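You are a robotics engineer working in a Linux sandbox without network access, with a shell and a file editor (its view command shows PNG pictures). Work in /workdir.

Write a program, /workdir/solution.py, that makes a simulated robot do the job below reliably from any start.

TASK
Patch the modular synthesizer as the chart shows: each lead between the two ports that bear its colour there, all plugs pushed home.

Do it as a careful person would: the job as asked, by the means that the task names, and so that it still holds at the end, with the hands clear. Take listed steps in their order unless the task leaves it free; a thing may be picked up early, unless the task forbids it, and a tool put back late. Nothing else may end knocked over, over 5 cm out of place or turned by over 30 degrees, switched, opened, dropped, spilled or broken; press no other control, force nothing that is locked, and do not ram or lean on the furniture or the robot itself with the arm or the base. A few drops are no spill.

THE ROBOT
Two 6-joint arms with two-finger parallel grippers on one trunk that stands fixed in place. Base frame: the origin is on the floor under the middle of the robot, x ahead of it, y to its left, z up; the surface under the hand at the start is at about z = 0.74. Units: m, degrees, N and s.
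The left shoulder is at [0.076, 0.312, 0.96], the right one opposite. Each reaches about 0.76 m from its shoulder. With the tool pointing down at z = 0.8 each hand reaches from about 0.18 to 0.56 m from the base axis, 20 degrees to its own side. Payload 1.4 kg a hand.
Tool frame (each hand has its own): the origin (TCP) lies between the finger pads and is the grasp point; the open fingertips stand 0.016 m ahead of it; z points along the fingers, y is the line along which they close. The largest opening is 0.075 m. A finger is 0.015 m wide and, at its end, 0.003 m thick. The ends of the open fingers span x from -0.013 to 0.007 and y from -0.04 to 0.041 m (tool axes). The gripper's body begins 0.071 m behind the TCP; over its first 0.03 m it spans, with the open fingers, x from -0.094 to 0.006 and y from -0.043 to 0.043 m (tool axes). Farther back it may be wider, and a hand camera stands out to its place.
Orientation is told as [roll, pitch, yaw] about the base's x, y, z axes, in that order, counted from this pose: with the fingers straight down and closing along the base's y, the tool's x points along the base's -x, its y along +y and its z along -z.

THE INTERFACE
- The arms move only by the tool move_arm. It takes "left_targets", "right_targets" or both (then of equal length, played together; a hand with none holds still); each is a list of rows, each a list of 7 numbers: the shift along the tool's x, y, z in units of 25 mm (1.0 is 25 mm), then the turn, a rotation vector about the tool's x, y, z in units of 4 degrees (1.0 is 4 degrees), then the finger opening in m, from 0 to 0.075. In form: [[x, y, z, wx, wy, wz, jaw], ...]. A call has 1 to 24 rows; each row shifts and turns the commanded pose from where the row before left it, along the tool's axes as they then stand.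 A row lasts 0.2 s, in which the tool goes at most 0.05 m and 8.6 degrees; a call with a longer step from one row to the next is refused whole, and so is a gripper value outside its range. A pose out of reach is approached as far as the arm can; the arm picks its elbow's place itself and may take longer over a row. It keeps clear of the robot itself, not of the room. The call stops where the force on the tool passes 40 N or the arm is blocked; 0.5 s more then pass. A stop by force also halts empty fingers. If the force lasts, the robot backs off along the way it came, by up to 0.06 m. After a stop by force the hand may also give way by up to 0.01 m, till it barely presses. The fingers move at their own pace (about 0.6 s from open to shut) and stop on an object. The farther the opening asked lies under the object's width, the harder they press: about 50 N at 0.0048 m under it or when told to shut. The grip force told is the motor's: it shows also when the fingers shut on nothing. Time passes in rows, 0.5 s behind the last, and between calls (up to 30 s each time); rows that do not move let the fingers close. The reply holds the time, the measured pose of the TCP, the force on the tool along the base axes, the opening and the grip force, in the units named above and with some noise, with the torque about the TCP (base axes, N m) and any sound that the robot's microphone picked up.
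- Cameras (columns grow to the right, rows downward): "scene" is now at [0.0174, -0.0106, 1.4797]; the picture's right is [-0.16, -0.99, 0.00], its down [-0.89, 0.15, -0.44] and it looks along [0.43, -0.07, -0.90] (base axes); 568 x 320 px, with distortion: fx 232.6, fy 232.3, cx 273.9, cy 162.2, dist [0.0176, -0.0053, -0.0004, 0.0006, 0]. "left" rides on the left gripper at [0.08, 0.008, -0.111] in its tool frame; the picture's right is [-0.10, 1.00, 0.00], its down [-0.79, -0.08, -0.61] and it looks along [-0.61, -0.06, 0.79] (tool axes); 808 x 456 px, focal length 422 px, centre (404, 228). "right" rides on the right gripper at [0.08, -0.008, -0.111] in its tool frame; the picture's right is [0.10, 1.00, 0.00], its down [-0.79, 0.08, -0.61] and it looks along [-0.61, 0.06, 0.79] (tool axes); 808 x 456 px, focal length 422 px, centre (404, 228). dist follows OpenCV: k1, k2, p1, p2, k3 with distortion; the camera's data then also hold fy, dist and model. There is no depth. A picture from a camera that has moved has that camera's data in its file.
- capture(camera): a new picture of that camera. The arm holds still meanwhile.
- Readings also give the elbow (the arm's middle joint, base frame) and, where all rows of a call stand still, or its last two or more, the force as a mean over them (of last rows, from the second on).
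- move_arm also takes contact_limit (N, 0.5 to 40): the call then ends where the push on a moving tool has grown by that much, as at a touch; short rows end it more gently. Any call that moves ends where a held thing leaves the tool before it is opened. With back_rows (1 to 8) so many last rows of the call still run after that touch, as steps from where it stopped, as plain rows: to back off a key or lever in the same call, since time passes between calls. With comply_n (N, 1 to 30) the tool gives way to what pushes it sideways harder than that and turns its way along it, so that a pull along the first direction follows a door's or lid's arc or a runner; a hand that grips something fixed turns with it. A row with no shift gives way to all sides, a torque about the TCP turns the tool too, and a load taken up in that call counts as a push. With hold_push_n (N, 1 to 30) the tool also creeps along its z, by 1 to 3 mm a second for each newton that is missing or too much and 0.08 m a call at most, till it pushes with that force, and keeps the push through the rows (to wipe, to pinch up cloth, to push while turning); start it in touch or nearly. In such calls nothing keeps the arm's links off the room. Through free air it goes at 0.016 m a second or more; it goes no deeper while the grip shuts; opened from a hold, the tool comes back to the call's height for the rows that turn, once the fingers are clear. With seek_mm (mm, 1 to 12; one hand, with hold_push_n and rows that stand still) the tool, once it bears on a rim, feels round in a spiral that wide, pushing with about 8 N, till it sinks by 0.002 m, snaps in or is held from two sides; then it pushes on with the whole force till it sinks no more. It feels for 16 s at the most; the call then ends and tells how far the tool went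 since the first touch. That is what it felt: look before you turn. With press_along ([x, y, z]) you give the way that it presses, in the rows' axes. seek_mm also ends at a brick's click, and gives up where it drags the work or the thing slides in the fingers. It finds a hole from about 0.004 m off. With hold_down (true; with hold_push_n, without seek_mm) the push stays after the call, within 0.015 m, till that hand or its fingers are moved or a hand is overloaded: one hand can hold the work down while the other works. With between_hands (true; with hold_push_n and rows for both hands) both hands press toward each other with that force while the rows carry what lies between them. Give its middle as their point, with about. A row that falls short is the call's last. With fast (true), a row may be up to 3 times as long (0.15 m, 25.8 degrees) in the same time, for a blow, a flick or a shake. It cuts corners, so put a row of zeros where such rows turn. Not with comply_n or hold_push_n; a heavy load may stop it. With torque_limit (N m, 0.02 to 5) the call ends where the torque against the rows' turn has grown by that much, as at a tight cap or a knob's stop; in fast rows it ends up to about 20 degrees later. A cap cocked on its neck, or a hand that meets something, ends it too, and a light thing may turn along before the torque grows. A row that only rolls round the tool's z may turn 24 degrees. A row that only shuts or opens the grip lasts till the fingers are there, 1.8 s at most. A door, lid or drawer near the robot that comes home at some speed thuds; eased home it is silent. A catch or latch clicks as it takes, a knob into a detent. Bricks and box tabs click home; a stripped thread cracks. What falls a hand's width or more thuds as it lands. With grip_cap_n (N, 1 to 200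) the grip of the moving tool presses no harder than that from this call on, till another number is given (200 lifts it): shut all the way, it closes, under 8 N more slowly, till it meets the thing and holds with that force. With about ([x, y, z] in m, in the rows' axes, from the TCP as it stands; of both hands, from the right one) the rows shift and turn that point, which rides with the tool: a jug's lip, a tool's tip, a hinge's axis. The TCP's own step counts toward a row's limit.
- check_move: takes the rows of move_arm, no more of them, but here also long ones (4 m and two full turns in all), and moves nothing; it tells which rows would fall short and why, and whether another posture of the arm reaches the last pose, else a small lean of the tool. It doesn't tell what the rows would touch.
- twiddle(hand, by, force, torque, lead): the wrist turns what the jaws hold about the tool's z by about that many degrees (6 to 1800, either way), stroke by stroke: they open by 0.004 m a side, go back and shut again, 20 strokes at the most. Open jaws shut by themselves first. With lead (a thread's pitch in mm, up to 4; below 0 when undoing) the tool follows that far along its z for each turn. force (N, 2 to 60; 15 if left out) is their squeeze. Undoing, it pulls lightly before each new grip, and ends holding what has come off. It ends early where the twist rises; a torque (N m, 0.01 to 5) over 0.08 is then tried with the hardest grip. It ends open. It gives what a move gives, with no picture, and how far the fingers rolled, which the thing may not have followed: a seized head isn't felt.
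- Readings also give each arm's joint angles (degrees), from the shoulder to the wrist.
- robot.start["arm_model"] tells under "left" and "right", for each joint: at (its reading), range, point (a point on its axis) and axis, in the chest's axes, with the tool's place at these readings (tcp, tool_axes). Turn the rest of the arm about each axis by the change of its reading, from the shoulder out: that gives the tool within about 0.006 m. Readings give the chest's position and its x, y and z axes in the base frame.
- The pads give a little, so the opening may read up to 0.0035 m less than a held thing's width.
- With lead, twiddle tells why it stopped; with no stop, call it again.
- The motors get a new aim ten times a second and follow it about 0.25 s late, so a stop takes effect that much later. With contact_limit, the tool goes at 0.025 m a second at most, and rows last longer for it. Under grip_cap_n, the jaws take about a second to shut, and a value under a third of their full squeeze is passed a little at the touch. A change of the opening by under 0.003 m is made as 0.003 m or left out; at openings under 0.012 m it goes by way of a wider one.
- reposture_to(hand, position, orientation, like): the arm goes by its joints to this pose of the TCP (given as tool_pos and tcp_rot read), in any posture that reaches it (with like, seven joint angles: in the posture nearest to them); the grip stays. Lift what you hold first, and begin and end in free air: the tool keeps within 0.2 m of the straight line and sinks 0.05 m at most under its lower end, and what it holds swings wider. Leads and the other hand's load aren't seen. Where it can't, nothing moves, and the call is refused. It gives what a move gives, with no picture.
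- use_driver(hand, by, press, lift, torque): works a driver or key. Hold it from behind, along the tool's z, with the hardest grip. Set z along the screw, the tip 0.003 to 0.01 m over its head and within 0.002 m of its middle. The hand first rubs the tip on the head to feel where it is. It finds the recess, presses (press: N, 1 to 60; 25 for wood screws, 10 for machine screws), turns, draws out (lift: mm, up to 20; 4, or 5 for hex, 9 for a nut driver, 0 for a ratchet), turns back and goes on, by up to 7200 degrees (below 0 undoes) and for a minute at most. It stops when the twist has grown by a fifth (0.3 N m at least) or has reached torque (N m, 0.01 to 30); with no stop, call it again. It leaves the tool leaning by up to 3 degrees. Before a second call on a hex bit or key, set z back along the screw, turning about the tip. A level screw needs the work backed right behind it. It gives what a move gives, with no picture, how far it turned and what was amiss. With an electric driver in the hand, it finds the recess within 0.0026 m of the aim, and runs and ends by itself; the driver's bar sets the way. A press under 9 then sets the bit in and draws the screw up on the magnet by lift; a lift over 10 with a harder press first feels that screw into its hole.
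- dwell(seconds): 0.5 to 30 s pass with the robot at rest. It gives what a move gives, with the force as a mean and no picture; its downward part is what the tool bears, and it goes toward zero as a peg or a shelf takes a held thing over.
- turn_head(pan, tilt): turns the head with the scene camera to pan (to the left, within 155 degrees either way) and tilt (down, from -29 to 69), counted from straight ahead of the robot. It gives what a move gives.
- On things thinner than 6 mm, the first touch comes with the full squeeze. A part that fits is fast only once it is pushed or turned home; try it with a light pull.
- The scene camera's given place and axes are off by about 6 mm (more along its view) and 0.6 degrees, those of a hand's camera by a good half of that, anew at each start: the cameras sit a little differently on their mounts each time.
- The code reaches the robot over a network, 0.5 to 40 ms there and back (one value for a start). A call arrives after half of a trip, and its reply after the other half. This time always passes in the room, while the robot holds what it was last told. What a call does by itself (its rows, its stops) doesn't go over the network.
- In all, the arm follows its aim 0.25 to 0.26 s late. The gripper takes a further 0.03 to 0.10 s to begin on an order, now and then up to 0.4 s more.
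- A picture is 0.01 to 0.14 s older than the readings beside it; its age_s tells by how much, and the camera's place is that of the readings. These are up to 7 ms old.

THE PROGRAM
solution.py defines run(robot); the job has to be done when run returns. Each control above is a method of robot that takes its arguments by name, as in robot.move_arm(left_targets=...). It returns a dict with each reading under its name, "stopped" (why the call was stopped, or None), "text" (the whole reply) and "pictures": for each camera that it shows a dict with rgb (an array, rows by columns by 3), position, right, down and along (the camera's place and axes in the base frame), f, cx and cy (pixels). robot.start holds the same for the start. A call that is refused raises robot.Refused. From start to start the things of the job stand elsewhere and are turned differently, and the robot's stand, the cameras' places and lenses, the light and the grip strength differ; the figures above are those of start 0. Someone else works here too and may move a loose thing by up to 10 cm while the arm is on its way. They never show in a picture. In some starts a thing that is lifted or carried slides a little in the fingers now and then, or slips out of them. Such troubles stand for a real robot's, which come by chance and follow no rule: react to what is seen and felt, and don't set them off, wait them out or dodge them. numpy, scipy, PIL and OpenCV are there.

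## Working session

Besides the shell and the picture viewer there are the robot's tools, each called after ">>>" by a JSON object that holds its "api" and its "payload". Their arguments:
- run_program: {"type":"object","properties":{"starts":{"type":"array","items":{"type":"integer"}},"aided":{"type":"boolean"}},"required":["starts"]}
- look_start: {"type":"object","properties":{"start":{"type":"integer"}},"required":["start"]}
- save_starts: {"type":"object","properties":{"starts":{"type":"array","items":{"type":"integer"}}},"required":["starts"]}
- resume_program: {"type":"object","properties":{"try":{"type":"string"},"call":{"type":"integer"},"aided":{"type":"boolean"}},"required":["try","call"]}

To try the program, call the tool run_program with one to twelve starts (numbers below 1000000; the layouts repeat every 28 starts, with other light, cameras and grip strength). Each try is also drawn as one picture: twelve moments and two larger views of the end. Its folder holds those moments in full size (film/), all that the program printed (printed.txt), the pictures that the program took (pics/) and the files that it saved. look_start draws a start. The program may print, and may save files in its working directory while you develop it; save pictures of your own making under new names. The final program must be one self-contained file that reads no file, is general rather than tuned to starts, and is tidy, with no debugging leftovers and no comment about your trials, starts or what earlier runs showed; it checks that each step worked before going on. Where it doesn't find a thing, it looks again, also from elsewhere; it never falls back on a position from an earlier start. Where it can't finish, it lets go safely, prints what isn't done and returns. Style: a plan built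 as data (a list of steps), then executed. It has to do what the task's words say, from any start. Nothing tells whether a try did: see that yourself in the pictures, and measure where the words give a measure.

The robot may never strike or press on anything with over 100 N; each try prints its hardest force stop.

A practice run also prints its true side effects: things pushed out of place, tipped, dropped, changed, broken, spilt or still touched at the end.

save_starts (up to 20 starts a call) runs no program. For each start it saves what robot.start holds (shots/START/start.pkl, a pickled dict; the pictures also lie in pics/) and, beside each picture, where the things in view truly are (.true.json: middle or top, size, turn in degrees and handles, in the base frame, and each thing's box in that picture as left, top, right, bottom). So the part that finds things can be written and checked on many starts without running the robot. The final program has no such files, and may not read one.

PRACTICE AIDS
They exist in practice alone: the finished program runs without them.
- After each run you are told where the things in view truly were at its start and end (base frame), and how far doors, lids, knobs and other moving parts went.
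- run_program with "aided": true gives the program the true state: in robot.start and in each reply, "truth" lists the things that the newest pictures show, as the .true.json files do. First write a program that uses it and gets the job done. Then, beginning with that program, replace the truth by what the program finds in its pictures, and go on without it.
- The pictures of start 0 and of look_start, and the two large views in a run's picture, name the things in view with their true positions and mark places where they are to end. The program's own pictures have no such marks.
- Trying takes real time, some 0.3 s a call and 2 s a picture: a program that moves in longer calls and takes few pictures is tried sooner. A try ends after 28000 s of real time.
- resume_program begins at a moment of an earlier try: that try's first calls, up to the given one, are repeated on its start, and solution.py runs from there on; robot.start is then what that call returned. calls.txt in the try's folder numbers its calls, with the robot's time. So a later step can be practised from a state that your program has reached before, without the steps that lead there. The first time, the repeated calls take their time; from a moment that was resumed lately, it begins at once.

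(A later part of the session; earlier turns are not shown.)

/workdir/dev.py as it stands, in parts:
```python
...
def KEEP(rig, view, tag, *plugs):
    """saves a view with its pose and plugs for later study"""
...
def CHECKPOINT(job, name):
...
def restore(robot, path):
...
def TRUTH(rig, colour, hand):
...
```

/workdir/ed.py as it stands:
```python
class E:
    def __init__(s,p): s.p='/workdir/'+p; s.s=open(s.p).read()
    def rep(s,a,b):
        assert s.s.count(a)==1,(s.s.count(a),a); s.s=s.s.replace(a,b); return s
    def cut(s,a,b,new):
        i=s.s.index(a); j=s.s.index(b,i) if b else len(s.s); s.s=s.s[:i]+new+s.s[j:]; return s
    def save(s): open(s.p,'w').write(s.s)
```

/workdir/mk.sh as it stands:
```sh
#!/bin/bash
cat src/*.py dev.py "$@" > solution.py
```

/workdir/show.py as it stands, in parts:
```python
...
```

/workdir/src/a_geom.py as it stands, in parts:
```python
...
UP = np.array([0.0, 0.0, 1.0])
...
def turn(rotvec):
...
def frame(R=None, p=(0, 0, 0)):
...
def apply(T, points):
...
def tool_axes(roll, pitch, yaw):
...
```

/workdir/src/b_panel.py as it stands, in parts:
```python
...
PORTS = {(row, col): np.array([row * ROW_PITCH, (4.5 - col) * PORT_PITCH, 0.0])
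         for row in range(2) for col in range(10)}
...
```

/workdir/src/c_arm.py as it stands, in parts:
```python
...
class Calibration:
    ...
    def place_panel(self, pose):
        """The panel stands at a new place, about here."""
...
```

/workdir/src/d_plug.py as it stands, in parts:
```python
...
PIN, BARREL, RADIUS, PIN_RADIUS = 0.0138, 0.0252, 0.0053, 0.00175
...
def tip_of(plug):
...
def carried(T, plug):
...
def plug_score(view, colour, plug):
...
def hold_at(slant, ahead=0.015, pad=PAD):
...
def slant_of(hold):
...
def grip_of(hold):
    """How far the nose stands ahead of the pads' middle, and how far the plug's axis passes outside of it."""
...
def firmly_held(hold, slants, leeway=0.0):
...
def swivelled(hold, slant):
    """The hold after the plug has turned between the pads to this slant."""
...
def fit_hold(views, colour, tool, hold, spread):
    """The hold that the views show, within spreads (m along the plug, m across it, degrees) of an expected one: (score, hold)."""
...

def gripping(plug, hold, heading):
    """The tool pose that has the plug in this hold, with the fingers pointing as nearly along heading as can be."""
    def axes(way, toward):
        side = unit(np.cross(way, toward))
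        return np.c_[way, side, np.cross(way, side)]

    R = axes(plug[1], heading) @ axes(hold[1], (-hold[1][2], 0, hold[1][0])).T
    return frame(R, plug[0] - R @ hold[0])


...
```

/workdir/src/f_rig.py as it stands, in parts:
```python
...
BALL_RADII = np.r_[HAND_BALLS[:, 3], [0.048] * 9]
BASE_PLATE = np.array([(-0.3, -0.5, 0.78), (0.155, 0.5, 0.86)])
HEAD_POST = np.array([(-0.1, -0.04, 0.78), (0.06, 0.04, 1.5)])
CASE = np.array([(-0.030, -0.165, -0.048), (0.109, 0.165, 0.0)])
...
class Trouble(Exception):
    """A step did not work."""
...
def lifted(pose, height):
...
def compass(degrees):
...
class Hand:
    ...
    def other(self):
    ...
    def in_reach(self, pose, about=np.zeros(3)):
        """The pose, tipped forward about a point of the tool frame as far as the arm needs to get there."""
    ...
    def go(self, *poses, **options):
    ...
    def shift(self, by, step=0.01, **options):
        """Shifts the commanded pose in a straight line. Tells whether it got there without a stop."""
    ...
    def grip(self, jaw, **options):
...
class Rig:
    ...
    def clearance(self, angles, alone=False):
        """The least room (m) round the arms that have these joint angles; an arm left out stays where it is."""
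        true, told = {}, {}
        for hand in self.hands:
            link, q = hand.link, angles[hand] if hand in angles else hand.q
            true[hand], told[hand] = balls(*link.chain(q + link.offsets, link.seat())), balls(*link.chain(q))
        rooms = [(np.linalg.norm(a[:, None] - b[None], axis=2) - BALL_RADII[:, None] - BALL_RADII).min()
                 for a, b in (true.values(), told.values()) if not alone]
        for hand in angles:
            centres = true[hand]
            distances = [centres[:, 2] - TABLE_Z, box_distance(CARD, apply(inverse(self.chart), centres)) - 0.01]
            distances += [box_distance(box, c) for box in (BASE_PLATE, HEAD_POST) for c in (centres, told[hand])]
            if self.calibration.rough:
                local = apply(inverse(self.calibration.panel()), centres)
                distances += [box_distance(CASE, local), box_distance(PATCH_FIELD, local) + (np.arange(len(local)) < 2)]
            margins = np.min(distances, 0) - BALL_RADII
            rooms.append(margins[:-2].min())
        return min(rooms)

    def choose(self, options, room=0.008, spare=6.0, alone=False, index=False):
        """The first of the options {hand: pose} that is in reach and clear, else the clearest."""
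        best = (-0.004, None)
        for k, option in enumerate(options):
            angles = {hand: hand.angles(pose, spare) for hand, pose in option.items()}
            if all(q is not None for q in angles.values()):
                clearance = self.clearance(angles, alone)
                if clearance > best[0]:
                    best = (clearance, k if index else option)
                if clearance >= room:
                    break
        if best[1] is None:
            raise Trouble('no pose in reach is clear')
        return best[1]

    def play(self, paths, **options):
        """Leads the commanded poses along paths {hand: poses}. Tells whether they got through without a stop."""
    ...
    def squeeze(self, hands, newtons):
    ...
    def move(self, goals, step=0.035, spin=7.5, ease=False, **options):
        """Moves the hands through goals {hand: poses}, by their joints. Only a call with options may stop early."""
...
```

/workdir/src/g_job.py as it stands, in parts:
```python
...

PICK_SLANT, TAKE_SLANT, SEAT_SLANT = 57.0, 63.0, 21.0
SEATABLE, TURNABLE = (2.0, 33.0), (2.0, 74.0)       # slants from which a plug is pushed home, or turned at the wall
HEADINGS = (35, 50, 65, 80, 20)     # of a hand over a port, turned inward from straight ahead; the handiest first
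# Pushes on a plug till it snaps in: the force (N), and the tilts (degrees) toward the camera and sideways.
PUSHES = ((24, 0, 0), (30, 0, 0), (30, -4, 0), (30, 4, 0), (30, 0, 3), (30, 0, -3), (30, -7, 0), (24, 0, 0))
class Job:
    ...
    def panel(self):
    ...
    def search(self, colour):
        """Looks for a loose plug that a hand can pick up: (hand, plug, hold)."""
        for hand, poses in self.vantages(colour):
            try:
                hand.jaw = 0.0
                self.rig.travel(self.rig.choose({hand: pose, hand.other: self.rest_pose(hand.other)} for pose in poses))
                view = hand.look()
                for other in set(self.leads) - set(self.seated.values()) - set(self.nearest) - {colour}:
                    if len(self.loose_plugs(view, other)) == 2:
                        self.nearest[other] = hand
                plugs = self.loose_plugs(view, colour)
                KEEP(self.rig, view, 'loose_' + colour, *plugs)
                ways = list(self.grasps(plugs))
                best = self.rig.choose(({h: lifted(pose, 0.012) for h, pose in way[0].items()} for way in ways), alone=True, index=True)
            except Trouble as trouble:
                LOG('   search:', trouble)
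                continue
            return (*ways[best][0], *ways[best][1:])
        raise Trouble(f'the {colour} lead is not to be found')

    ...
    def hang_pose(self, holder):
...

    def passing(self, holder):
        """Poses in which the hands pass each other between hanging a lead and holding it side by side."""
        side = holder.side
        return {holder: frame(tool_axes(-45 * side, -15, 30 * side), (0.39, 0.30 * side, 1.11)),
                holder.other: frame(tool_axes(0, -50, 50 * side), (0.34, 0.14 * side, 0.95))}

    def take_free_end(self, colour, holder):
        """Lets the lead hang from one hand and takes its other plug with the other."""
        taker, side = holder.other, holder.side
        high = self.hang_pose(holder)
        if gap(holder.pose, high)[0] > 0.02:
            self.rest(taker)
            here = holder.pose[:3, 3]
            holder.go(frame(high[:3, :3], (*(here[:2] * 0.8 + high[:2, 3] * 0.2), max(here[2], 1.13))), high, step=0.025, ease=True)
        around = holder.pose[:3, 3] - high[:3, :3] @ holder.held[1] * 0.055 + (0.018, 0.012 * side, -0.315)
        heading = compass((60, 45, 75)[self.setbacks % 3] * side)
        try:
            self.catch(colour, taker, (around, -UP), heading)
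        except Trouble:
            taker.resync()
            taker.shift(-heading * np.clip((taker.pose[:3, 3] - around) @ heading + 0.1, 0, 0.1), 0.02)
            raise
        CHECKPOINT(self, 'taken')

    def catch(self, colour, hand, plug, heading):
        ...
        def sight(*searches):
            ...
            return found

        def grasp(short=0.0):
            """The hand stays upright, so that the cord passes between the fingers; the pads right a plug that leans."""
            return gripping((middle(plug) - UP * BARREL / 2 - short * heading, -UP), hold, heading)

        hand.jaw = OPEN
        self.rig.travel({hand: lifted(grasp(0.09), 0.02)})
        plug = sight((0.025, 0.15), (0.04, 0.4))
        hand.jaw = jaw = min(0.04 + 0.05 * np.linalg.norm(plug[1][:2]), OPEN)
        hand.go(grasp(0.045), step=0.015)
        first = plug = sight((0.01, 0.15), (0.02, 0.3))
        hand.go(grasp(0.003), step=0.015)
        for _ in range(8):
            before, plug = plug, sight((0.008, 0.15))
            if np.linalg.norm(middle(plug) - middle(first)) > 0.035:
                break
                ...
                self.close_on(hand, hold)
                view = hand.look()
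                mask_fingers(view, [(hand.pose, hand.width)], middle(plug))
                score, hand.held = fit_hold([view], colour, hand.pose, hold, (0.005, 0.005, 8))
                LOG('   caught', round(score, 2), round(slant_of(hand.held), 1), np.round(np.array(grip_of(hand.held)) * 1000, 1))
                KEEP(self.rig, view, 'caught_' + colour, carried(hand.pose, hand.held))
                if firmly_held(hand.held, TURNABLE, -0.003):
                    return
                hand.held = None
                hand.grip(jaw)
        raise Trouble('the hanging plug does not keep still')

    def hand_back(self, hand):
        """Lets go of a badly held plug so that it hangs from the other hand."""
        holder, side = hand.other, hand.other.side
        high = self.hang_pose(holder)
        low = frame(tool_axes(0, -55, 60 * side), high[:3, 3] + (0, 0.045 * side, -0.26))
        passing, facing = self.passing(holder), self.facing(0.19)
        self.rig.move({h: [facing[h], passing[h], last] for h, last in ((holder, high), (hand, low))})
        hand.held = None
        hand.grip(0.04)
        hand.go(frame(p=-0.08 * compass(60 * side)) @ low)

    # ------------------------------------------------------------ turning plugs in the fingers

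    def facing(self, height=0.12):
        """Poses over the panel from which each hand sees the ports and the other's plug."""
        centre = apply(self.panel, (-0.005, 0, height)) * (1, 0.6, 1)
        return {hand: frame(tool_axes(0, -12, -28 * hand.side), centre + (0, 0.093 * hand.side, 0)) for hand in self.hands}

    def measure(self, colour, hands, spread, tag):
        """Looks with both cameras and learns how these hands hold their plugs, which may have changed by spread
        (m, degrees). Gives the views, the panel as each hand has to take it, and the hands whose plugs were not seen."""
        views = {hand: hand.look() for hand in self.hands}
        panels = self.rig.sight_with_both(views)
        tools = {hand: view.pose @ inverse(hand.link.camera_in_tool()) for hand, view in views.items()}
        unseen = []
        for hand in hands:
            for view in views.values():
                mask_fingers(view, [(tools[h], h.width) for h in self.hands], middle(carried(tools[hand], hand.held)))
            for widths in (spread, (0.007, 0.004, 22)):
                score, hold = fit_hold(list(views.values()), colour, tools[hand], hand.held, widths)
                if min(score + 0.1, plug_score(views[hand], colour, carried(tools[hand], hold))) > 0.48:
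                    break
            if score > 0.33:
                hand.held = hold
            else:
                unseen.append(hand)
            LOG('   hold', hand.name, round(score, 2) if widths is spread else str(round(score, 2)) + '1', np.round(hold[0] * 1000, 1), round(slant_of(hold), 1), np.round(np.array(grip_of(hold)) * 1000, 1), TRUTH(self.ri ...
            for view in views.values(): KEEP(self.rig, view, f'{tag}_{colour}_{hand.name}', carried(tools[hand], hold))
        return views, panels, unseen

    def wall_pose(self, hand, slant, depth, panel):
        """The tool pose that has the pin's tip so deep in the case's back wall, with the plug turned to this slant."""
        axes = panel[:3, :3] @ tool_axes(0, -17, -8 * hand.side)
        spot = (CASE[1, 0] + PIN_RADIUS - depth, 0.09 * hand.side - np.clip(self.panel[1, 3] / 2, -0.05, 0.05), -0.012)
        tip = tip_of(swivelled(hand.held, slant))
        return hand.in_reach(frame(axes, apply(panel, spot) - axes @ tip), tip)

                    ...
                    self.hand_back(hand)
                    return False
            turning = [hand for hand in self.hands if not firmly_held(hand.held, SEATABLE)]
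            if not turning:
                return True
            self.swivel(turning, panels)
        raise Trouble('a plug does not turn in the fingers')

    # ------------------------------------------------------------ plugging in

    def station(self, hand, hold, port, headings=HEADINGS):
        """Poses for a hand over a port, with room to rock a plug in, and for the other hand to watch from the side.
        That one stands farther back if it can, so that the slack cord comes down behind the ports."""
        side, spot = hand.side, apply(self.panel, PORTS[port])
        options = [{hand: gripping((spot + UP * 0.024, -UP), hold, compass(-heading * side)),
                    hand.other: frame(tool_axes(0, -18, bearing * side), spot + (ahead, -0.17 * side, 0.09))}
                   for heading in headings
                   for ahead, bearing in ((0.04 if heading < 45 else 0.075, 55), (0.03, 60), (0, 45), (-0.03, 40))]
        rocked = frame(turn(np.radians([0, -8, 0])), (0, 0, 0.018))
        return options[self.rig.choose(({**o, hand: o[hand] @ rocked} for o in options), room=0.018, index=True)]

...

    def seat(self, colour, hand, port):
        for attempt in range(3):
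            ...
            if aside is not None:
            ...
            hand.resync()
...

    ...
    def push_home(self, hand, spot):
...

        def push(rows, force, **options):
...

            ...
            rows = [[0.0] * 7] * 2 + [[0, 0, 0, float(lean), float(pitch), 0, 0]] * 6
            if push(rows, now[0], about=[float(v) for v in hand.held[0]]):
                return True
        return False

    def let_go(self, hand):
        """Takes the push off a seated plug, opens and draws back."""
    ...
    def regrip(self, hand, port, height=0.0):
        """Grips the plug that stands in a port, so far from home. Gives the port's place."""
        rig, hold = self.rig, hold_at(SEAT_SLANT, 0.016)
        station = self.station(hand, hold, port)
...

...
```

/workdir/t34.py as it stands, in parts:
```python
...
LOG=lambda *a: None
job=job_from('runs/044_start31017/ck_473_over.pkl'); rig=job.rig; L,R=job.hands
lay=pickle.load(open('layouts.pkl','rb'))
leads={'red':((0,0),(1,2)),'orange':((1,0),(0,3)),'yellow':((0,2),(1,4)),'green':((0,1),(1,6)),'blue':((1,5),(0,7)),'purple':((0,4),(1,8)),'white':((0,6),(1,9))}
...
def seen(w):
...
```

```bash
cd /workdir && cp -r src src_048 && cat > e1.py <<'E'
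from ed import E
g=E('src/g_job.py')
g.rep('''PICK_SLANT, TAKE_SLANT, SEAT_SLANT = 57.0, 63.0, 21.0
SEATABLE, TURNABLE = (2.0, 33.0), (2.0, 74.0)       # slants from which a plug is pushed home, or turned at the wall
''','''PICK_SLANT, TAKE_SLANT, SEAT_SLANT = 57.0, 63.0, 16.0
TURNABLE = (-5.0, 74.0)     # slants from which a plug can be turned at the case's wall
SPRING = 6.0                # degrees by which a plug falls short of the slant that it is turned to
''')
g.rep("for way in ways), alone=True, index=True)","for way in ways),\n                                       room=0.001, alone=True, index=True)")
g.cut('''            for widths in (spread, (0.007, 0.004, 22)):''','''    def wall_pose(''','''            hold = track_hold(views[hand], views[hand.other], colour, tools[hand], hand.held, spread)
            if hold is None:
                unseen.append(hand)
            else:
                hand.held = hold
            LOG('   hold', hand.name, hold is not None, np.round(hand.held[0] * 1000, 1), round(slant_of(hand.held), 1), np.round(np.array(grip_of(hand.held)) * 1000, 1), TRUTH(self.rig, colour, hand))
            for view in views.values(): KEEP(self.rig, view, f'{tag}_{colour}_{hand.name}', carried(tools[hand], hand.held))
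        return views, panels, unseen

    def slants(self, hand, port):
        """The least, the best and the greatest slant of a plug with which a hand comes handily at a port."""
        poses = {slant: self.over(hand, hold_at(slant), port, HEADINGS[0]) for slant in range(-3, 31, 3)}
        fit = [slant for slant, pose in poses.items() if self.has_room(hand, pose)] or [-3, 12]
        return fit[0] - 1.5, min(max(SEAT_SLANT, fit[0] + 7), fit[-1] - 5), fit[-1] + 1.5

''')
g.cut('''    def wall_pose(''','''    # ------------------------------------------------------------ plugging in''','''    def wall_pose(self, hand, aim, done, depth, panel):
        """The tool pose that has the pin's tip so deep in the case's back wall, with a share of its turn to the slant
        aim done."""
        axes = panel[:3, :3] @ tool_axes(0, 4 - aim, -8 * hand.side)
        spot = (CASE[1, 0] + PIN_RADIUS - depth, 0.09 * hand.side - np.clip(self.panel[1, 3] / 2, -0.05, 0.05), -0.012)
        tip = tip_of(swivelled(hand.held, slant_of(hand.held) * (1 - done) + aim * done))
        return hand.in_reach(frame(axes, apply(panel, spot) - axes @ tip), tip)

    def swivel(self, aims, panels):
        """Presses lightly held plugs' pins against the case's back wall till the plugs have the slants {hand: aim}."""
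        rig, outward = self.rig, self.panel[:3, 0]

        def pose(hand, done, depth, height=0.0):
            if hand not in aims:
                done, depth = 0, -0.012
            return lifted(self.wall_pose(hand, aims.get(hand, SEAT_SLANT) - SPRING, done, depth, panels[hand]), height)

        rig.move({h: [pose(h, 0, -0.012, 0.11), pose(h, 0, -0.008, 0.02), pose(h, 0, -0.008)] for h in self.hands})
        CHECKPOINT(self, 'wall')
        rig.squeeze(aims, 3)
        rig.move({hand: [pose(hand, done, depth) for done, depth in ((0, 0.002), (0.25, 0.006), (0.85, 0.006))]
                  for hand in aims}, step=0.003, contact_limit=25)
        for _ in range(6):
            short = {hand: (hand.pose - pose(hand, 1, 0))[:3, 3] @ outward for hand in aims}
            LOG('   short', np.round(np.array(list(short.values())) * 1000, 1), np.round(list(aims.values())))
            if max(short.values()) < 0.001:
                break
            rig.play({hand: [frame(p=-outward * np.clip(by, 0.0015, 0.004) * (by >= 0.001)) @ hand.commanded]
                      for hand, by in short.items()})
        rig.squeeze(aims, 200)
        for hand, aim in aims.items():
            hand.held = swivelled(hand.held, aim)
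        facing = self.facing()
        rig.move({h: [pose(h, 0, -0.015), pose(h, 0, -0.015, 0.12), facing[h]] for h in self.hands})

    def ready_both(self, colour):
        """Gets both held plugs fit for their ports. Tells whether they are; if not, a badly held one now hangs free."""
        upper = max(self.hands, key=lambda hand: hand.pose[2, 3])
        if upper.pose[2, 3] > 1.12:
            self.rig.move({hand: [self.passing(upper)[hand], self.facing(0.19)[hand]] for hand in self.hands})
        self.rig.move({hand: [lifted(hand.pose, max(0.0, pose[2, 3] - hand.pose[2, 3])), pose]
                       for hand, pose in self.facing().items()})
        for attempt in range(4):
            _, panels, unseen = self.measure(colour, self.hands, (0.003, 0.003, 9), 'before' if attempt == 0 else 'after')
            aims = {}
            for hand, port in zip(self.hands, self.leads[colour]):
                least, best, greatest = self.slants(hand, port)
                if hand in unseen or not firmly_held(hand.held, (least, TURNABLE[1])):
                    self.hand_back(hand)
                    return False
                if slant_of(hand.held) > greatest:
                    aims[hand] = best
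            if not aims:
                return True
            self.swivel(aims, panels)
        raise Trouble('a plug does not turn in the fingers')

''')
g.cut('''    def station(''','''    def seat(''','''    def over(self, hand, hold, port, heading):
        """The tool pose that has a held plug upright over a port."""
        return gripping((apply(self.panel, PORTS[port]) + UP * 0.024, -UP), hold, compass(-heading * hand.side))

    def has_room(self, hand, over, room=0.006):
        """Whether a hand can push a plug home from this pose, and rock it."""
        angles = [hand.angles(pose, 4.0) for pose in (over, lifted(over, -0.03), over @ ROCKED)]
        return all(q is not None and self.rig.clearance({hand: q}, alone=True) >= room for q in angles)

    def station(self, hand, hold, port, headings=HEADINGS):
        """Poses for a hand over a port and for the other hand to watch from the side. With a plug of its own, that one
        stands farther back if it can, so that the slack cord comes down behind the ports."""
        side, spot = hand.side, apply(self.panel, PORTS[port])
        overs = [(heading, self.over(hand, hold, port, heading)) for heading in headings]
        options = [{hand: over, hand.other: frame(tool_axes(0, -18, bearing * side), spot + (ahead, -0.17 * side, 0.09))}
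                   for heading, over in overs if self.has_room(hand, over, 0.002)
                   for ahead, bearing in ((0.04, 55), (0.02, 60), (0, 45), (-0.03, 40))
                   if ahead <= 0.02 or (heading < 60 and hand.other.held is not None)]
        return options[self.rig.choose(({**o, hand: o[hand] @ ROCKED} for o in options), room=0.002, index=True)]

    def hover(self, colour, hand, port, headings):
        """Brings a held plug over its port. Gives the hand's view there, the port's place and the hand's heading."""
        for _ in range(3):
            station = self.station(hand, hand.held, port, headings)
            rise = np.clip(2 * np.linalg.norm((station[hand] - hand.pose)[:2, 3]), 0.02, 0.08)
            self.rig.move({h: [lifted(pose, rise if h is hand else 0.03), pose] for h, pose in station.items()})
            CHECKPOINT(self, 'over')
            views, panels, unseen = self.measure(colour, [hand], (0.002, 0.0012, 4), 'seat')
            if unseen or not firmly_held(hand.held, (-10, 36), 0.0025):
                raise Trouble('the plug has slid in the fingers')
            spot = apply(panels[hand], PORTS[port])
            error = tip_of(carried(hand.pose, hand.held)) - spot
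            LOG('   tip - port', np.round(error * 1000, 1), np.round(carried(hand.pose, hand.held)[1], 2), 'heading', round(np.degrees(np.arctan2(-station[hand][1, 0], -station[hand][0, 0]))), 'ahead', round(station[hand.other][0, 3] - spot[0], 2))
            if np.linalg.norm(error[:2]) < 0.012:
                return views[hand], spot, -station[hand][:3, 0]
        raise Trouble('the plug does not come over its port')

''')
g.rep('''# Pushes on a plug till''','''ROCKED = frame(turn(np.radians([0, -8, 0])), (0, 0, 0.018))     # as far as a hand moves from over a port to rock a plug
# Pushes on a plug till''')
g.rep('''            if push(rows, now[0], about=[float(v) for v in hand.held[0]]):
                return True
''','''            if push(rows, now[0], about=[float(v) for v in hand.held[0]]):
                return True
            if self.rig.reply['stopped'] or depth() > PIN + 0.009:
                break
''')
g.rep("rig, hold = self.rig, hold_at(SEAT_SLANT, 0.016)","rig, hold = self.rig, hold_at(self.slants(hand, port)[1], 0.016)")
g.rep('''        hand.held = None
        hand.grip(0.04)
        hand.go(frame(p=-0.08''','''        self.rig.squeeze([hand], 3)
        hand.held = None
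        holder.shift(UP * 0.07, 0.005, contact_limit=10)
        hand.grip(0.04, grip_cap_n=200)
        hand.go(frame(p=-0.08''')
g.save()
f=E('src/f_rig.py')
f.rep("- BALL_RADII[:, None] - BALL_RADII).min()\n","- BALL_RADII[:, None] - BALL_RADII).min() - ARM_GUARD\n")
f.rep("BASE_PLATE =","ARM_GUARD = 0.012       # the robot keeps its arms this much farther apart than the balls tell\nBASE_PLATE =")
f.rep("best = (-0.004, None)","best = (-0.008, None)")
f.save()
d=E('src/d_plug.py')
d.rep('''def gripping(''','''def track_hold(own, other, colour, tool, hold, spread):
    """The hold as the views of the hand itself and of the other hand show it, or None if the plug is not seen. A
    change beyond the spread counts only where both views bear it out."""
    def fit(views, widths):
        found = fit_hold(views, colour, tool, hold, widths)[1]
        scores = [plug_score(view, colour, carried(tool, found)) for view in (own, other)]
        LOG('     fit', len(views), widths, np.round(scores, 2))
        return found, scores

    near, scores = fit([own, other], spread)
    if min(scores) < 0.48:
        far, far_scores = fit([own, other], (0.007, 0.004, 22))
        if min(far_scores) > max(0.38, min(scores) + 0.05):
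            return far
    if scores[1] < 0.3:
        near, scores = fit([own], spread)
    return near if max(scores) > 0.42 or min(scores) > 0.33 else None


def gripping(''')
d.save()
E
python3 e1.py && cat > t44.py <<'E'
from t34 import *
for k in (0,9,15,17,20,21,24,26,27,14,16):
    rig.calibration.place_panel(lay[k][0]); rig.chart=lay[k][1]; out=[]
    for aim in (17,10,1):
        for h in job.hands: h.held=hold_at(63,0.0165)
        r=[]
        for done,depth,height in ((0,-.012,.11),(0,-.008,0),(1,0,0)):
            ps={h:lifted(job.wall_pose(h,aim,done,depth,job.panel),height) for h in job.hands}
            qs={h:h.angles(h.in_reach(p)) for h,p in ps.items()}
            r.append('X' if any(q is None for q in qs.values()) else '%d/%d'%(rig.clearance(qs)*1000,np.degrees(np.arcsin(ps[L][0,2]))))
        out.append(' '.join(r))
    print(k,' | '.join(out))
import time
for k in (0,9,15,16,17,20,21):
    rig.calibration.place_panel(lay[k][0]); rig.chart=lay[k][1]; out=[]; t=time.time()
    for ports in leads.values():
        for hand,port in zip(job.hands,ports):
            hand.other.held=hold_at(20) if hand is L else None
            lo,best,hi=job.slants(hand,port); s=''
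            for sl in (lo,best,hi):
                o=job.station(hand,hold_at(sl),port); spot=apply(job.panel,PORTS[port])
                hd=abs(np.degrees(np.arctan2(-o[hand][1,0],-o[hand][0,0])))
                s+='%d/%d,'%(round(hd),round((o[hand.other][0,3]-spot[0])*100))
            out.append('%d:%s'%(best,s))
    print(k,' '.join(out),round(time.time()-t,1))
E
python3 t44.py
```

```text
0 20/12 19/12 22/12 | 16/5 13/5 17/5 | 15/0 8/0 11/-2
9 24/12 23/12 27/12 | 24/5 16/5 21/5 | 24/4 16/4 17/-2
15 14/12 12/12 15/12 | 8/5 6/5 10/5 | 4/-2 0/-2 5/-2
17 17/12 15/12 18/12 | 11/5 9/5 13/5 | 8/-2 2/-2 7/-2
20 19/12 17/12 20/12 | 13/5 11/5 15/5 | 11/-2 4/-2 9/-2
21 26/12 21/12 25/12 | 24/5 15/5 20/5 | 30/8 4/4 16/0
24 26/12 22/12 26/12 | 27/9 18/9 20/5 | 26/8 6/8 16/0
26 26/12 22/12 26/12 | 23/5 15/5 20/5 | 26/8 14/4 16/0
27 24/12 5/12 27/12 | 24/5 -9/5 21/5 | 26/4 -11/4 16/0
14 23/12 21/12 25/12 | 22/5 10/5 20/5 | 22/4 0/4 16/0
16 26/12 21/12 25/12 | 29/9 18/9 19/5 | 30/8 22/8 16/0
0 16:35/2,35/4,35/4, 16:35/0,35/2,35/2, 16:35/4,35/4,35/4, 16:35/-3,35/2,35/2, 16:35/0,35/4,35/4, 16:35/0,35/2,35/2, 16:35/0,35/4,35/4, 16:35/0,35/2,35/2, 16:35/-3,35/4,35/4, 16:35/0,35/2,35/2, 16:35/-3,35/4,35/4, 16:35/2,35/2,35/2, 16:35/-3,35/4,35/4, 16:35/2,35/2,35/2, 6.3Traceback (most recent call last):
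  File "/workdir/t44.py", line 21, in <module>
    o=job.station(hand,hold_at(sl),port); spot=apply(job.panel,PORTS[port])
  File "<string>", line 1569, in station
  File "<string>", line 1080, in choose
lib.Trouble: no pose in reach is clear
```

```bash
cd /workdir && cat > e1.py <<'E'
from ed import E
g=E('src/g_job.py')
g.rep("tool_axes(0, 4 - aim, -8 * hand.side)","tool_axes(0, -17 * (1 - done) + (4 - aim) * done, -8 * hand.side)")
g.rep("for slant in range(-3, 31, 3)}","for slant in range(-4, 33, 2)}")
g.rep("or [-3, 12]","or [-4, 12]")
g.rep("return fit[0] - 1.5, min(max(SEAT_SLANT, fit[0] + 7), fit[-1] - 5), fit[-1] + 1.5","return fit[0] - 1, min(max(SEAT_SLANT, fit[0] + 8), fit[-1] - 5), fit[-1] + 1")
g.rep("def has_room(self, hand, over, room=0.006):","def has_room(self, hand, over, room=0.006, spare=4.0):")
g.rep("hand.angles(pose, 4.0) for pose in (over,","hand.angles(pose, spare) for pose in (over,")
g.cut("        options = [{hand: over,","    def hover(",'''        options = [{hand: over, hand.other: frame(tool_axes(0, -18, bearing * side), spot + (ahead, -apart * side, 0.09))}
                   for heading, over in overs if self.has_room(hand, over, 0.002, 2.0)
                   for ahead, apart, bearing in WATCHING if ahead <= 0.02 or (heading < 60 and hand.other.held is not None)]
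        return options[self.rig.choose(({**o, hand: o[hand] @ ROCKED} for o in options), room=0.002, spare=2.0, index=True)]

''')
g.rep("ROCKED = frame(","# Places of the hand that watches a plug go in: how far behind the port and beside it (m), and its bearing.\nWATCHING = ((0.04, 0.17, 55), (0.04, 0.19, 55), (0.02, 0.17, 60), (0.0, 0.17, 45), (0.0, 0.19, 45), (-0.03, 0.18, 40))\nROCKED = frame(")
g.save()
E
python3 e1.py; sed -i 's/for sl in (lo,best,hi)/for sl in (lo,best-6,best,hi)/' t44.py; python3 t44.py
```

```text
0 24/16 22/16 22/12 | 24/16 22/16 17/5 | 24/16 22/16 11/-2
9 28/16 26/16 27/12 | 28/16 26/16 21/5 | 28/16 26/16 17/-2
15 17/16 16/16 15/12 | 17/16 16/16 10/5 | 17/16 16/16 5/-2
17 20/16 18/16 18/12 | 20/16 18/16 13/5 | 20/16 18/16 7/-2
20 22/16 21/16 20/12 | 22/16 21/16 15/5 | 22/16 21/16 9/-2
21 27/16 25/16 25/12 | 27/16 25/16 20/5 | 27/16 25/16 16/0
24 27/16 26/16 26/12 | 27/16 26/16 20/5 | 27/16 26/16 16/0
26 27/16 25/16 26/12 | 27/16 25/16 20/5 | 27/16 25/16 16/0
27 28/16 13/16 27/12 | 28/16 13/16 21/5 | 28/16 13/16 16/0
14 27/16 25/16 25/12 | 27/16 25/16 20/5 | 27/16 25/16 16/0
16 27/16 25/16 25/12 | 27/16 25/16 19/5 | 27/16 25/16 16/0
0 16:35/4,35/4,35/4,35/4, 16:35/0,35/2,35/2,35/2, 16:35/4,35/4,35/4,35/4, 16:35/0,35/2,35/2,35/2, 16:35/4,35/4,35/4,35/4, 16:35/0,35/2,35/2,35/2, 16:35/4,35/4,35/4,35/4, 16:35/0,35/2,35/2,35/2, 16:35/4,35/4,35/4,35/4, 16:35/0,35/2,35/2,35/2, 16:35/4,35/4,35/4,35/4, 16:35/2,35/2,35/2,35/2, 16:35/4,35/4,35/4,35/4, 16:35/2,35/2,35/2,35/2, 7.8
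9 16:35/4,35/4,35/4,35/4, 16:35/0,35/2,35/2,35/2, 16:35/4,35/4,35/4,35/4, 16:35/0,35/2,35/2,35/2, 16:35/4,35/4,35/4,35/4, 16:35/0,35/2,35/2,35/2, 16:35/4,35/4,35/4,35/4, 16:35/2,35/2,35/2,35/2, 16:80/2,35/4,35/4,35/4, 16:35/2,35/2,35/2,35/2, 16:65/0,35/4,35/4,35/4, 16:35/2,35/2,35/2,35/2, 16:35/4,35/4,35/4,35/4, 16:35/2,35/2,35/2,35/2, 6.9
15 9:35/4,35/4,35/4,35/4, 16:35/0,35/2,35/2,35/2, 13:35/4,35/4,35/4,35/4, 9:35/0,35/0,35/2,35/2, 9:35/4,35/4,35/4,35/4, 16:35/0,35/2,35/2,35/2, 9:35/4,35/4,35/4,35/4, 16:35/0,35/2,35/2,35/2, 16:35/4,35/4,35/4,35/4, 11:35/0,35/2,35/2,35/2, 9:35/4,35/4,35/4,35/4, 16:35/0,35/2,35/2,35/2, 11:35/4,35/4,35/4,35/4, 16:35/2,35/2,35/2,35/2, 5.9Traceback (most recent call last):
  File "/workdir/t44.py", line 21, in <module>
    o=job.station(hand,hold_at(sl),port); spot=apply(job.panel,PORTS[port])
  File "<string>", line 1570, in station
  File "<string>", line 1080, in choose
lib.Trouble: no pose in reach is clear
```

```bash
cd /workdir && cat > t45.py <<'E'
from t34 import *
for k,hand,port in ((16,L,(0,6)),(16,L,(1,5)),(21,L,(0,6)),(21,L,(1,5)),(9,L,(0,6))):
    rig.calibration.place_panel(lay[k][0]); rig.chart=lay[k][1]; spot=apply(job.panel,PORTS[port]); side=hand.side
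    print(k,port,job.slants(hand,port))
    for sl in (6,10,14,18,22,26):
        r=[]
        for ahead,apart,bearing in WATCHING:
            o={hand:job.over(hand,hold_at(sl),port,35)@ROCKED,hand.other:frame(tool_axes(0, -18, bearing * side), spot + (ahead, -apart * side, 0.09))}
            qs={h:h.angles(p,2) for h,p in o.items()}
            r.append('X'+''.join(h.name[0] for h,q in qs.items() if q is None) if any(q is None for q in qs.values()) else '%d'%(rig.clearance(qs)*1000))
        print('  ',sl,r)
E
python3 t45.py
```

```text
16 (0, 6) (11, 20, 33)
   6 ['7', '26', '4', '7', '26', '24']
   10 ['16', '35', '12', '14', '33', '28']
   14 ['26', '39', '21', '21', '39', '34']
   18 ['37', '39', '30', '29', '39', '39']
   22 ['39', '39', '39', '38', '39', '39']
   26 ['38', '38', '38', '38', '38', '38']
16 (1, 5) (11, 20, 33)
   6 ['8', '28', '6', '10', '29', '27']
   10 ['18', '37', '14', '16', '36', '31']
   14 ['28', '39', '23', '23', '39', '36']
   18 ['38', '39', '31', '31', '39', '39']
   22 ['39', '39', '39', '39', '39', '39']
   26 ['38', '38', '38', '38', '38', '38']
21 (0, 6) (13, 22, 33)
   6 ['7', '26', '4', '7', '27', '24']
   10 ['17', '35', '12', '14', '33', '29']
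   14 ['27', '39', '21', '21', '39', '34']
   18 ['37', '39', '30', '29', '39', '39']
   22 ['39', '39', '39', '38', '39', '39']
   26 ['38', '38', '38', '38', '38', '38']
21 (1, 5) (11, 20, 33)
   6 ['9', '28', '6', '10', '29', '27']
   10 ['18', '37', '14', '16', '36', '32']
   14 ['28', '39', '23', '24', '39', '37']
   18 ['38', '39', '32', '31', '39', '39']
   22 ['39', '39', '39', '39', '39', '39']
   26 ['38', '38', '38', '38', '38', '38']
9 (0, 6) (7, 16.0, 33)
   6 ['9', '28', '7', '11', '30', '28']
   10 ['18', '37', '15', '17', '36', '32']
   14 ['28', '38', '23', '24', '38', '37']
   18 ['38', '38', '32', '32', '38', '38']
   22 ['38', '38', '38', '38', '38', '38']
   26 ['38', '38', '38', '38', '38', '38']
```

```bash
cd /workdir && cat > t44.py <<'E'
from t34 import *
import time
for k in (16,17,20,21):
    rig.calibration.place_panel(lay[k][0]); rig.chart=lay[k][1]; out=[]; t=time.time()
    for ports in leads.values():
        for hand,port in zip(job.hands,ports):
            hand.other.held=hold_at(20) if hand is L else None
            lo,best,hi=job.slants(hand,port); s=''
            for sl in (lo,best,hi):
                try: o=job.station(hand,hold_at(sl),port); spot=apply(job.panel,PORTS[port])
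                except Trouble: s+='FAIL%d,'%sl; continue
                hd=abs(np.degrees(np.arctan2(-o[hand][1,0],-o[hand][0,0])))
                s+='%d/%d,'%(round(hd),round((o[hand.other][0,3]-spot[0])*100))
            out.append('%d:%s'%(best,s))
    print(k,' '.join(out),round(time.time()-t,1))
E
python3 t44.py
```

```text
16 16:35/4,35/4,35/4, 16:35/0,35/2,35/2, 16:35/4,35/4,35/4, 16:35/0,35/2,35/2, 16:35/4,35/4,35/4, 16:35/2,35/2,35/2, 16:35/4,35/4,35/4, 16:35/2,35/2,35/2, 20:FAIL11,35/4,35/4, 16:35/2,35/2,35/2, 16:35/4,35/4,35/4, 16:35/2,35/2,35/2, 20:FAIL11,35/4,35/4, 16:35/2,35/2,35/2, 8.9
17 11:35/4,35/4,35/4, 16:35/0,35/2,35/2, 16:35/4,35/4,35/4, 13:35/0,35/2,35/2, 13:35/4,35/4,35/4, 16:35/0,35/2,35/2, 11:35/4,35/4,35/4, 16:35/0,35/2,35/2, 16:35/4,35/4,35/4, 16:35/0,35/2,35/2, 13:35/4,35/4,35/4, 16:35/0,35/2,35/2, 16:35/4,35/4,35/4, 16:35/2,35/2,35/2, 9.3
20 16:35/4,35/4,35/4, 16:35/0,35/2,35/2, 16:35/4,35/4,35/4, 16:35/0,35/2,35/2, 16:35/4,35/4,35/4, 16:35/0,35/2,35/2, 16:35/4,35/4,35/4, 16:35/0,35/2,35/2, 16:35/4,35/4,35/4, 16:35/0,35/2,35/2, 16:35/4,35/4,35/4, 16:35/2,35/2,35/2, 16:35/4,35/4,35/4, 16:35/2,35/2,35/2, 8.6
21 16:35/4,35/4,35/4, 16:35/0,35/2,35/2, 16:35/4,35/4,35/4, 16:35/0,35/2,35/2, 16:35/4,35/4,35/4, 16:35/2,35/2,35/2, 16:35/4,35/4,35/4, 16:35/2,35/2,35/2, 20:FAIL11,35/4,35/4, 16:35/2,35/2,35/2, 16:35/4,35/4,35/4, 16:35/2,35/2,35/2, 22:35/4,35/4,35/4, 16:35/2,35/2,35/2, 8.9
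```

```bash
cd /workdir && python3 - <<'E'
from ed import E
E('src/g_job.py').rep("return fit[0] - 1, min(","return fit[0], min(").save()
E
cat > x2.py <<'E'

def run(robot):
    job = restore(robot, '/workdir/runs/048_start500013/ck_507_taken.pkl'); rig = job.rig; L, R = job.hands
    for k in range(3):
        job.setbacks = k
        if attempt(job.patch, 'purple') is None: break
        attempt(job.back_off)
E
./mk.sh x2.py; ls runs/048_start500013/ck_5*
```

```text
runs/048_start500013/ck_507_taken.pkl
runs/048_start500013/ck_520_trouble.pkl
runs/048_start500013/ck_527_trouble.pkl
runs/048_start500013/ck_534_trouble.pkl
runs/048_start500013/ck_544_trouble.pkl
runs/048_start500013/ck_54_picked.pkl
runs/048_start500013/ck_551_trouble.pkl
runs/048_start500013/ck_558_trouble.pkl
runs/048_start500013/ck_565_trouble.pkl
```

>>> {"api": "resume_program", "payload": {"try": "048_start500013", "call": 507}}

```text
start 500013: the program ran to its end; ended at 666 s after 34 calls; force stops 6, the hardest at 48 N; side effects: purple patch a is still touched; picture: runs/049_start500013/film.png
truly, at the start (base frame, m): red patch lead middle [0.315, 0.355, 0.751]; red plug middle [0.296, 0.258, 0.754], turned 31.0 degrees; red plug middle [0.334, 0.258, 0.754], turned 90.0 degrees; orange patch lead middle [0.387, 0.355, 0.751]; orange plug middle [0.368, 0.258, 0.754], turned 38.0 degrees; orange plug middle [0.406, 0.258, 0.754], turned 161.0 degrees; yellow patch lead middle [0.333, -0.365, 0.751]; yellow plug middle [0.322, -0.268, 0.754], turned 87.0 degrees; yellow plug middle [0.36, -0.271, 0.754], turned 139.0 degrees; green patch lead middle [0.403, -0.371, 0.751]; green plug middle [0.392, -0.273, 0.754], turned 160.0 degrees; green plug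 middle [0.43, -0.276, 0.754], turned 17.0 degrees; blue patch lead middle [0.243, 0.355, 0.751]; blue plug middle [0.224, 0.258, 0.754], turned 38.0 degrees; blue plug middle [0.262, 0.258, 0.754], turned 50.0 degrees; purple patch lead middle [0.194, -0.355, 0.751]
truly, at the end (base frame, m): red patch lead middle [0.34, 0.126, 0.814]; red plug middle [0.318, 0.074, 0.799], turned 128.0 degrees; red plug middle [0.275, 0.131, 0.799], turned 119.0 degrees; orange patch lead middle [0.317, 0.076, 0.816]; orange plug middle [0.311, 0.135, 0.799], turned 130.0 degrees; orange plug middle [0.285, 0.04, 0.799], turned 124.0 degrees; yellow patch lead middle [0.352, 0.04, 0.826]; yellow plug middle [0.282, 0.07, 0.799], turned 35.0 degrees; yellow plug middle [0.324, 0.014, 0.799], turned 44.0 degrees; green patch lead middle [0.317, 0.013, 0.824]; green plug middle [0.331, -0.047, 0.799], turned 32.0 degrees; green plug middle [0.279, 0.101, 0.799], turned 56.0 degrees; blue patch lead middle [0.365, -0.047, 0.841]; blue plug middle [0.299, -0.081, 0.799], turned 144.0 degrees; blue plug middle [0.328, -0.017, 0.799], turned 136.0 degrees; purple patch lead middle [0.387, 0.165, 1.084]
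```

```bash
cd /workdir && cut -c1-220 runs/049_start500013/log.txt | head -70; python3 show.py 049_start500013 '*hang*' 3 808 456 0.6
```

```text
#508 move_arm t=621.9  L 24 [0.3352, -0.0416, 0.9561] F[1.6, -2.3, -2.1] w0.0096/58.3 R 24 [0.3642, -0.1963, 1.0401] F[2.1, -0.8, 1.9] w0.0093/58.1  
#509 move_arm t=623.5  L 5 [0.2834, 0.0853, 0.982] F[-1.5, 1.2, -1.8] w0.0096/58.2 R 5 [0.2869, -0.0993, 0.9778] F[-2.1, -1.8, -1.3] w0.0093/58.2  
   arrived [[2.4, 0.7], [0.8, 0.2]]
#510 move_arm t=624.7  L 3 [0.2828, 0.0867, 0.9136] F[-0.2, -1.2, 1.9] w0.0096/58.2 R 3 [0.2878, -0.0984, 0.9078] F[-0.3, 0.6, 2.1] w0.0093/57.8  
   arrived [[5.0, 0.8], [1.1, 0.2]]
#511 dwell t=625.7 {'seconds': 0.5}  
#512 capture left 
#513 capture right 
   panel left 19 [1.2 0.2]
   panel right 22 [0.5 0.1]
     fit 2 (0.003, 0.003, 9) [0.61 0.71]
   hold left True [12.   0.1 16.6] 65.5 [16.5 -2.4] tilt 53.6 
     fit 2 (0.003, 0.003, 9) [0.45 0.65]
     fit 2 (0.007, 0.004, 22) [0.44 0.65]
   hold right True [-10.3   0.2  20.9] -57.3 [10.1 -4. ] tilt 69.4 
#514 move_arm t=631.3  L 17 [0.3464, 0.153, 1.2166] F[0.3, 0.5, -5.3] w0.0099/57.9 R 17 [0.361, 0.195, 0.969] F[-1.3, -4.1, 2.1] w0.0093/58.2  
   arrived [[11.2, 3.0], [9.0, 2.1]]
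#515 move_arm t=632.5 {'grip_cap_n': 3} R 1 [0.3614, 0.1956, 0.9694] F[-1.8, -3.4, 1.9] w0.0101/6.8  
#516 move_arm t=635.5 {'contact_limit': 10} L 15 [0.336, 0.159, 1.2435] F[1.0, 0.2, 0.9] w0.0096/58.0 stopped in row 12 (left hand): the force on the tool changed by as much as was asked; the commanded pose now l 
#517 move_arm t=636.4 {'grip_cap_n': 200} R 1 [0.3684, 0.2067, 0.9879] F[0.0, -0.4, 0.9] w0.04/0.0  
#518 move_arm t=637.5  R 3 [0.3263, 0.1341, 0.9676] F[1.1, 3.4, -1.1] w0.04/0.1  
   arrived [[15.8, 3.7]]
   travel 0.065 [1]
#519 move_arm t=641.8  R 19 [0.2721, -0.405, 0.9963] F[-0.5, 0.5, -1.4] w0.04/0.1  
   arrived [[4.3, 0.5]]
#520 move_arm t=643.7  L 7 [0.3535, 0.1446, 1.23] F[0.7, 0.9, 2.7] w0.0096/57.7  
   arrived [[6.4, 1.7]]
   travel 0.069 [1]
#521 move_arm t=647.9  R 18 [0.3337, 0.1184, 0.9616] F[-0.6, -1.3, 0.3] w0.0751/0.0  
   arrived [[4.9, 0.4]]
#522 dwell t=648.9 {'seconds': 0.5}  
#523 capture right 
   hanging 0.29 [ -0.2 -17.7  24.5] [ 0.02  0.1  -0.99] [-37.7  -8.2  67.9] 
   hanging 0.3 [  3.2 -11.8  24.7] [ 0.03 -0.06 -1.  ] [-41.7  -7.1  75.4] 
#524 move_arm t=650.5  R 1 [0.3334, 0.1184, 0.9614] F[0.1, -0.9, 1.7] w0.0751/0.1  
TROUBLE the hanging plug is not to be seen
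#525 move_arm t=651.2 {'grip_cap_n': 200} L 1 [0.3535, 0.1445, 1.2297] F[0.7, -0.2, 0.5] w0.0096/58.0  
#526 move_arm t=651.9 {'grip_cap_n': 200} R 1 [0.3334, 0.1184, 0.9613] F[-0.4, -1.1, 1.6] w0.0751/0.2  
#527 move_arm t=652.6  L 1 [0.3537, 0.1444, 1.2286] F[1.1, 0.9, 1.6] w0.0096/58.4 R 1 [0.3334, 0.1184, 0.9612] F[-0.3, -0.9, 2.3] w0.0751/0.1  
   arrived [[1.1, 0.1], [0.1, 0.0]]
   travel 0.039 [1]
#528 move_arm t=653.8  R 3 [0.3129, 0.1413, 0.9613] F[-0.4, -1.4, 1.1] w0.0751/0.2  
   arrived [[3.4, 0.6]]
#529 dwell t=654.8 {'seconds': 0.5}  
#530 capture right 
   hanging 0.26 [  0.9 -23.9  23.7] [ 0.03 -0.   -1.  ] [-33.5 -20.1  63.4] 
   hanging 0.3 [-19.3 -42.9  23.4] [-0.07 -0.03 -1.  ] [-21.2 -19.7  39.7] 
#531 move_arm t=656.8  R 1 [0.3122, 0.1418, 0.9603] F[-0.3, -0.5, 0.9] w0.0751/0.1  
TROUBLE the hanging plug is not to be seen
#532 move_arm t=657.5 {'grip_cap_n': 200} L 1 [0.3536, 0.1444, 1.2284] F[1.5, -0.2, 1.0] w0.0096/58.1  
#533 move_arm t=658.2 {'grip_cap_n': 200} R 1 [0.3122, 0.1418, 0.9602] F[-0.9, -1.4, 0.2] w0.0751/0.0  
#534 move_arm t=658.9  L 1 [0.3536, 0.1444, 1.2284] F[1.0, 0.5, 1.2] w0.0096/57.8 R 1 [0.3122, 0.1418, 0.9602] F[-1.0, -1.4, 0.0] w0.0751/0.1  
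   arrived [[0.0, 0.0], [0.0, 0.0]]
   travel 0.038 [1]
#535 move_arm t=660.4  R 5 [0.3592, 0.1141, 0.9585] F[-2.3, -2.4, -0.1] w0.0751/0.1  
   arrived [[1.3, 1.1]]
#536 dwell t=661.4 {'seconds': 0.5}  
#537 capture right 
   hanging 0.29 [ 8.4  4.3 25.8] [-0.03 -0.09 -1.  ] [-47.8  -5.3  83.8] 
   hanging 0.3 [ 8.3  3.6 25.8] [-0.03 -0.1  -0.99] [-47.5  -5.3  83.3] 
#538 move_arm t=663.4  R 1 [0.3594, 0.1142, 0.9587] F[-2.1, -1.7, 0.3] w0.0751/0.0  
TROUBLE the hanging plug is not to be seen
#539 move_arm t=664.1 {'grip_cap_n': 200} L 1 [0.3536, 0.1443, 1.2283] F[1.1, 1.0, 0.6] w0.0096/58.0  
#540 move_arm t=664.8 {'grip_cap_n': 200} R 1 [0.3595, 0.1142, 0.9587] F[-2.6, -1.8, -1.0] w0.0751/0.0  
#541 move_arm t=665.6  L 1 [0.3536, 0.1443, 1.2283] F[-0.1, 0.9, 2.0] w0.0096/58.2 R 1 [0.3597, 0.115, 0.9586] F[-1.2, -2.0, 0.1] w0.0751/0.1  
   arrived [[0.0, 0.1], [0.8, 0.1]]
```

View /workdir/view/a.png

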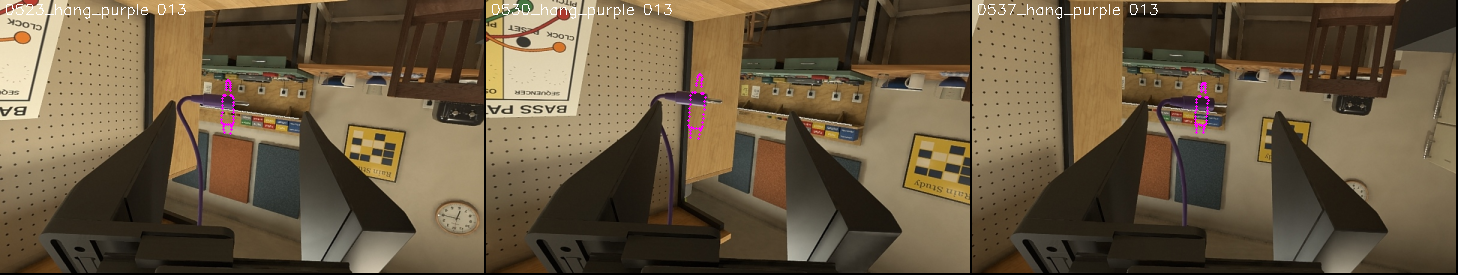

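```bash
cd /workdir && cat > t46.py <<'E'
from t34 import *
print(np.degrees(L.link.limits).T)
rig.calibration.place_panel(lay[17][0]); rig.chart=lay[17][1]
for holder in (L,R):
  hand=holder.other; side=holder.side; holder.held=hold_at(63)
  high=job.hang_pose(holder); around=high[:3,3]-high[:3,:3]@holder.held[1]*0.055+(0.018,0.012*side,-0.29)
  print(holder.name,around,np.degrees(holder.angles(high)))
  for roll in (0,60,90,120,150,180,-150,-120,-90,-60):
    p=frame(tool_axes(0,-57,60*side)@turn(UP*np.radians(roll)),around); q=hand.angles(p)
    print(roll,None if q is None else (np.degrees(q).round(), round(rig.clearance({hand:q,holder:holder.angles(high)}),3)))
E
python3 t46.py
```

```text
[[-148.  -88.    2.  -88.    2. -118.]
 [ 173.  118.  175.   88.  178.  118.]]
left [0.374 0.215 0.942] [ 11.986 -23.034  93.138  50.317  74.413  80.768]
0 (array([58., 37., 80.,  5., 89., -1.]), np.float64(0.036))
60 (array([54., 36., 85.,  0., 85., 57.]), np.float64(0.064))
90 (array([53., 35., 91., -5., 84., 86.]), np.float64(0.086))
120 (array([ 53.,  34.,  97., -10.,  84., 116.]), np.float64(0.1))
150 None
180 None
-150 None
-120 None
-90 (array([ 64.,  35.,  92.,  -5.,  93., -88.]), np.float64(0.067))
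-60 (array([ 63.,  36.,  86.,   0.,  92., -58.]), np.float64(0.061))
right [ 0.374 -0.215  0.942] [ 12.04  -23.017  93.117  50.308  74.441  80.788]
0 (array([58., 37., 80.,  5., 89., -1.]), np.float64(0.036))
60 (array([ 63.,  36.,  86.,   0.,  92., -58.]), np.float64(0.061))
90 (array([ 64.,  35.,  92.,  -5.,  93., -88.]), np.float64(0.067))
120 None
150 None
180 None
-150 None
-120 (array([ 53.,  34.,  97., -10.,  84., 116.]), np.float64(0.1))
-90 (array([53., 35., 91., -5., 84., 86.]), np.float64(0.086))
-60 (array([54., 36., 85.,  0., 85., 57.]), np.float64(0.064))
```

```bash
cd /workdir && cat > e1.py <<'E'
from ed import E
g=E('src/g_job.py')
g.cut('''        around = holder.pose[:3, 3] - high''','''        heading = compass((60''','''        around = self.free_end(holder, holder.pose)
''')
g.rep('''    def passing(self''','''    def free_end(self, holder, pose):
        """About where the nose of a lead's free plug hangs."""
        return pose[:3, 3] - pose[:3, :3] @ holder.held[1] * 0.055 + (0.018, 0.012 * holder.side, -0.315)

    def passing(self''')
g.cut('''    def hand_back(''','''    # ------------------------------------------------------------ turning''','''    def hand_back(self, hand):
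        """Lets go of a badly held plug so that it hangs from the other hand. The cord stays slack, as it keeps a kink."""
        holder, side, slant = hand.other, hand.other.side, slant_of(hand.held)
        high = self.hang_pose(holder)
        axes = tool_axes(0, -np.clip(abs(slant), 45, 70), 60 * side) @ turn(UP * np.radians(100 * side if slant < -20 else 0))
        low = frame(axes, self.free_end(holder, high) + UP * 0.07 - axes @ hand.held[0])
        passing, facing = self.passing(holder), self.facing(0.19)
        self.rig.move({h: [facing[h], passing[h], last] for h, last in ((holder, high), (hand, low))})
        hand.held = None
        hand.grip(0.04)
        hand.go(frame(p=-0.08 * compass(60 * side)) @ low)

''')
g.rep("plug = sight((0.025, 0.15), (0.04, 0.4))","plug = sight((0.025, 0.15), (0.04, 0.4), (0.04, 0.9))")
g.save()
E
python3 e1.py; ./mk.sh x2.py; ls runs/048_start500013/ck_*turned*
```

```text
runs/048_start500013/ck_160_turned.pkl
runs/048_start500013/ck_239_turned.pkl
runs/048_start500013/ck_317_turned.pkl
runs/048_start500013/ck_443_turned.pkl
runs/048_start500013/ck_85_turned.pkl
```

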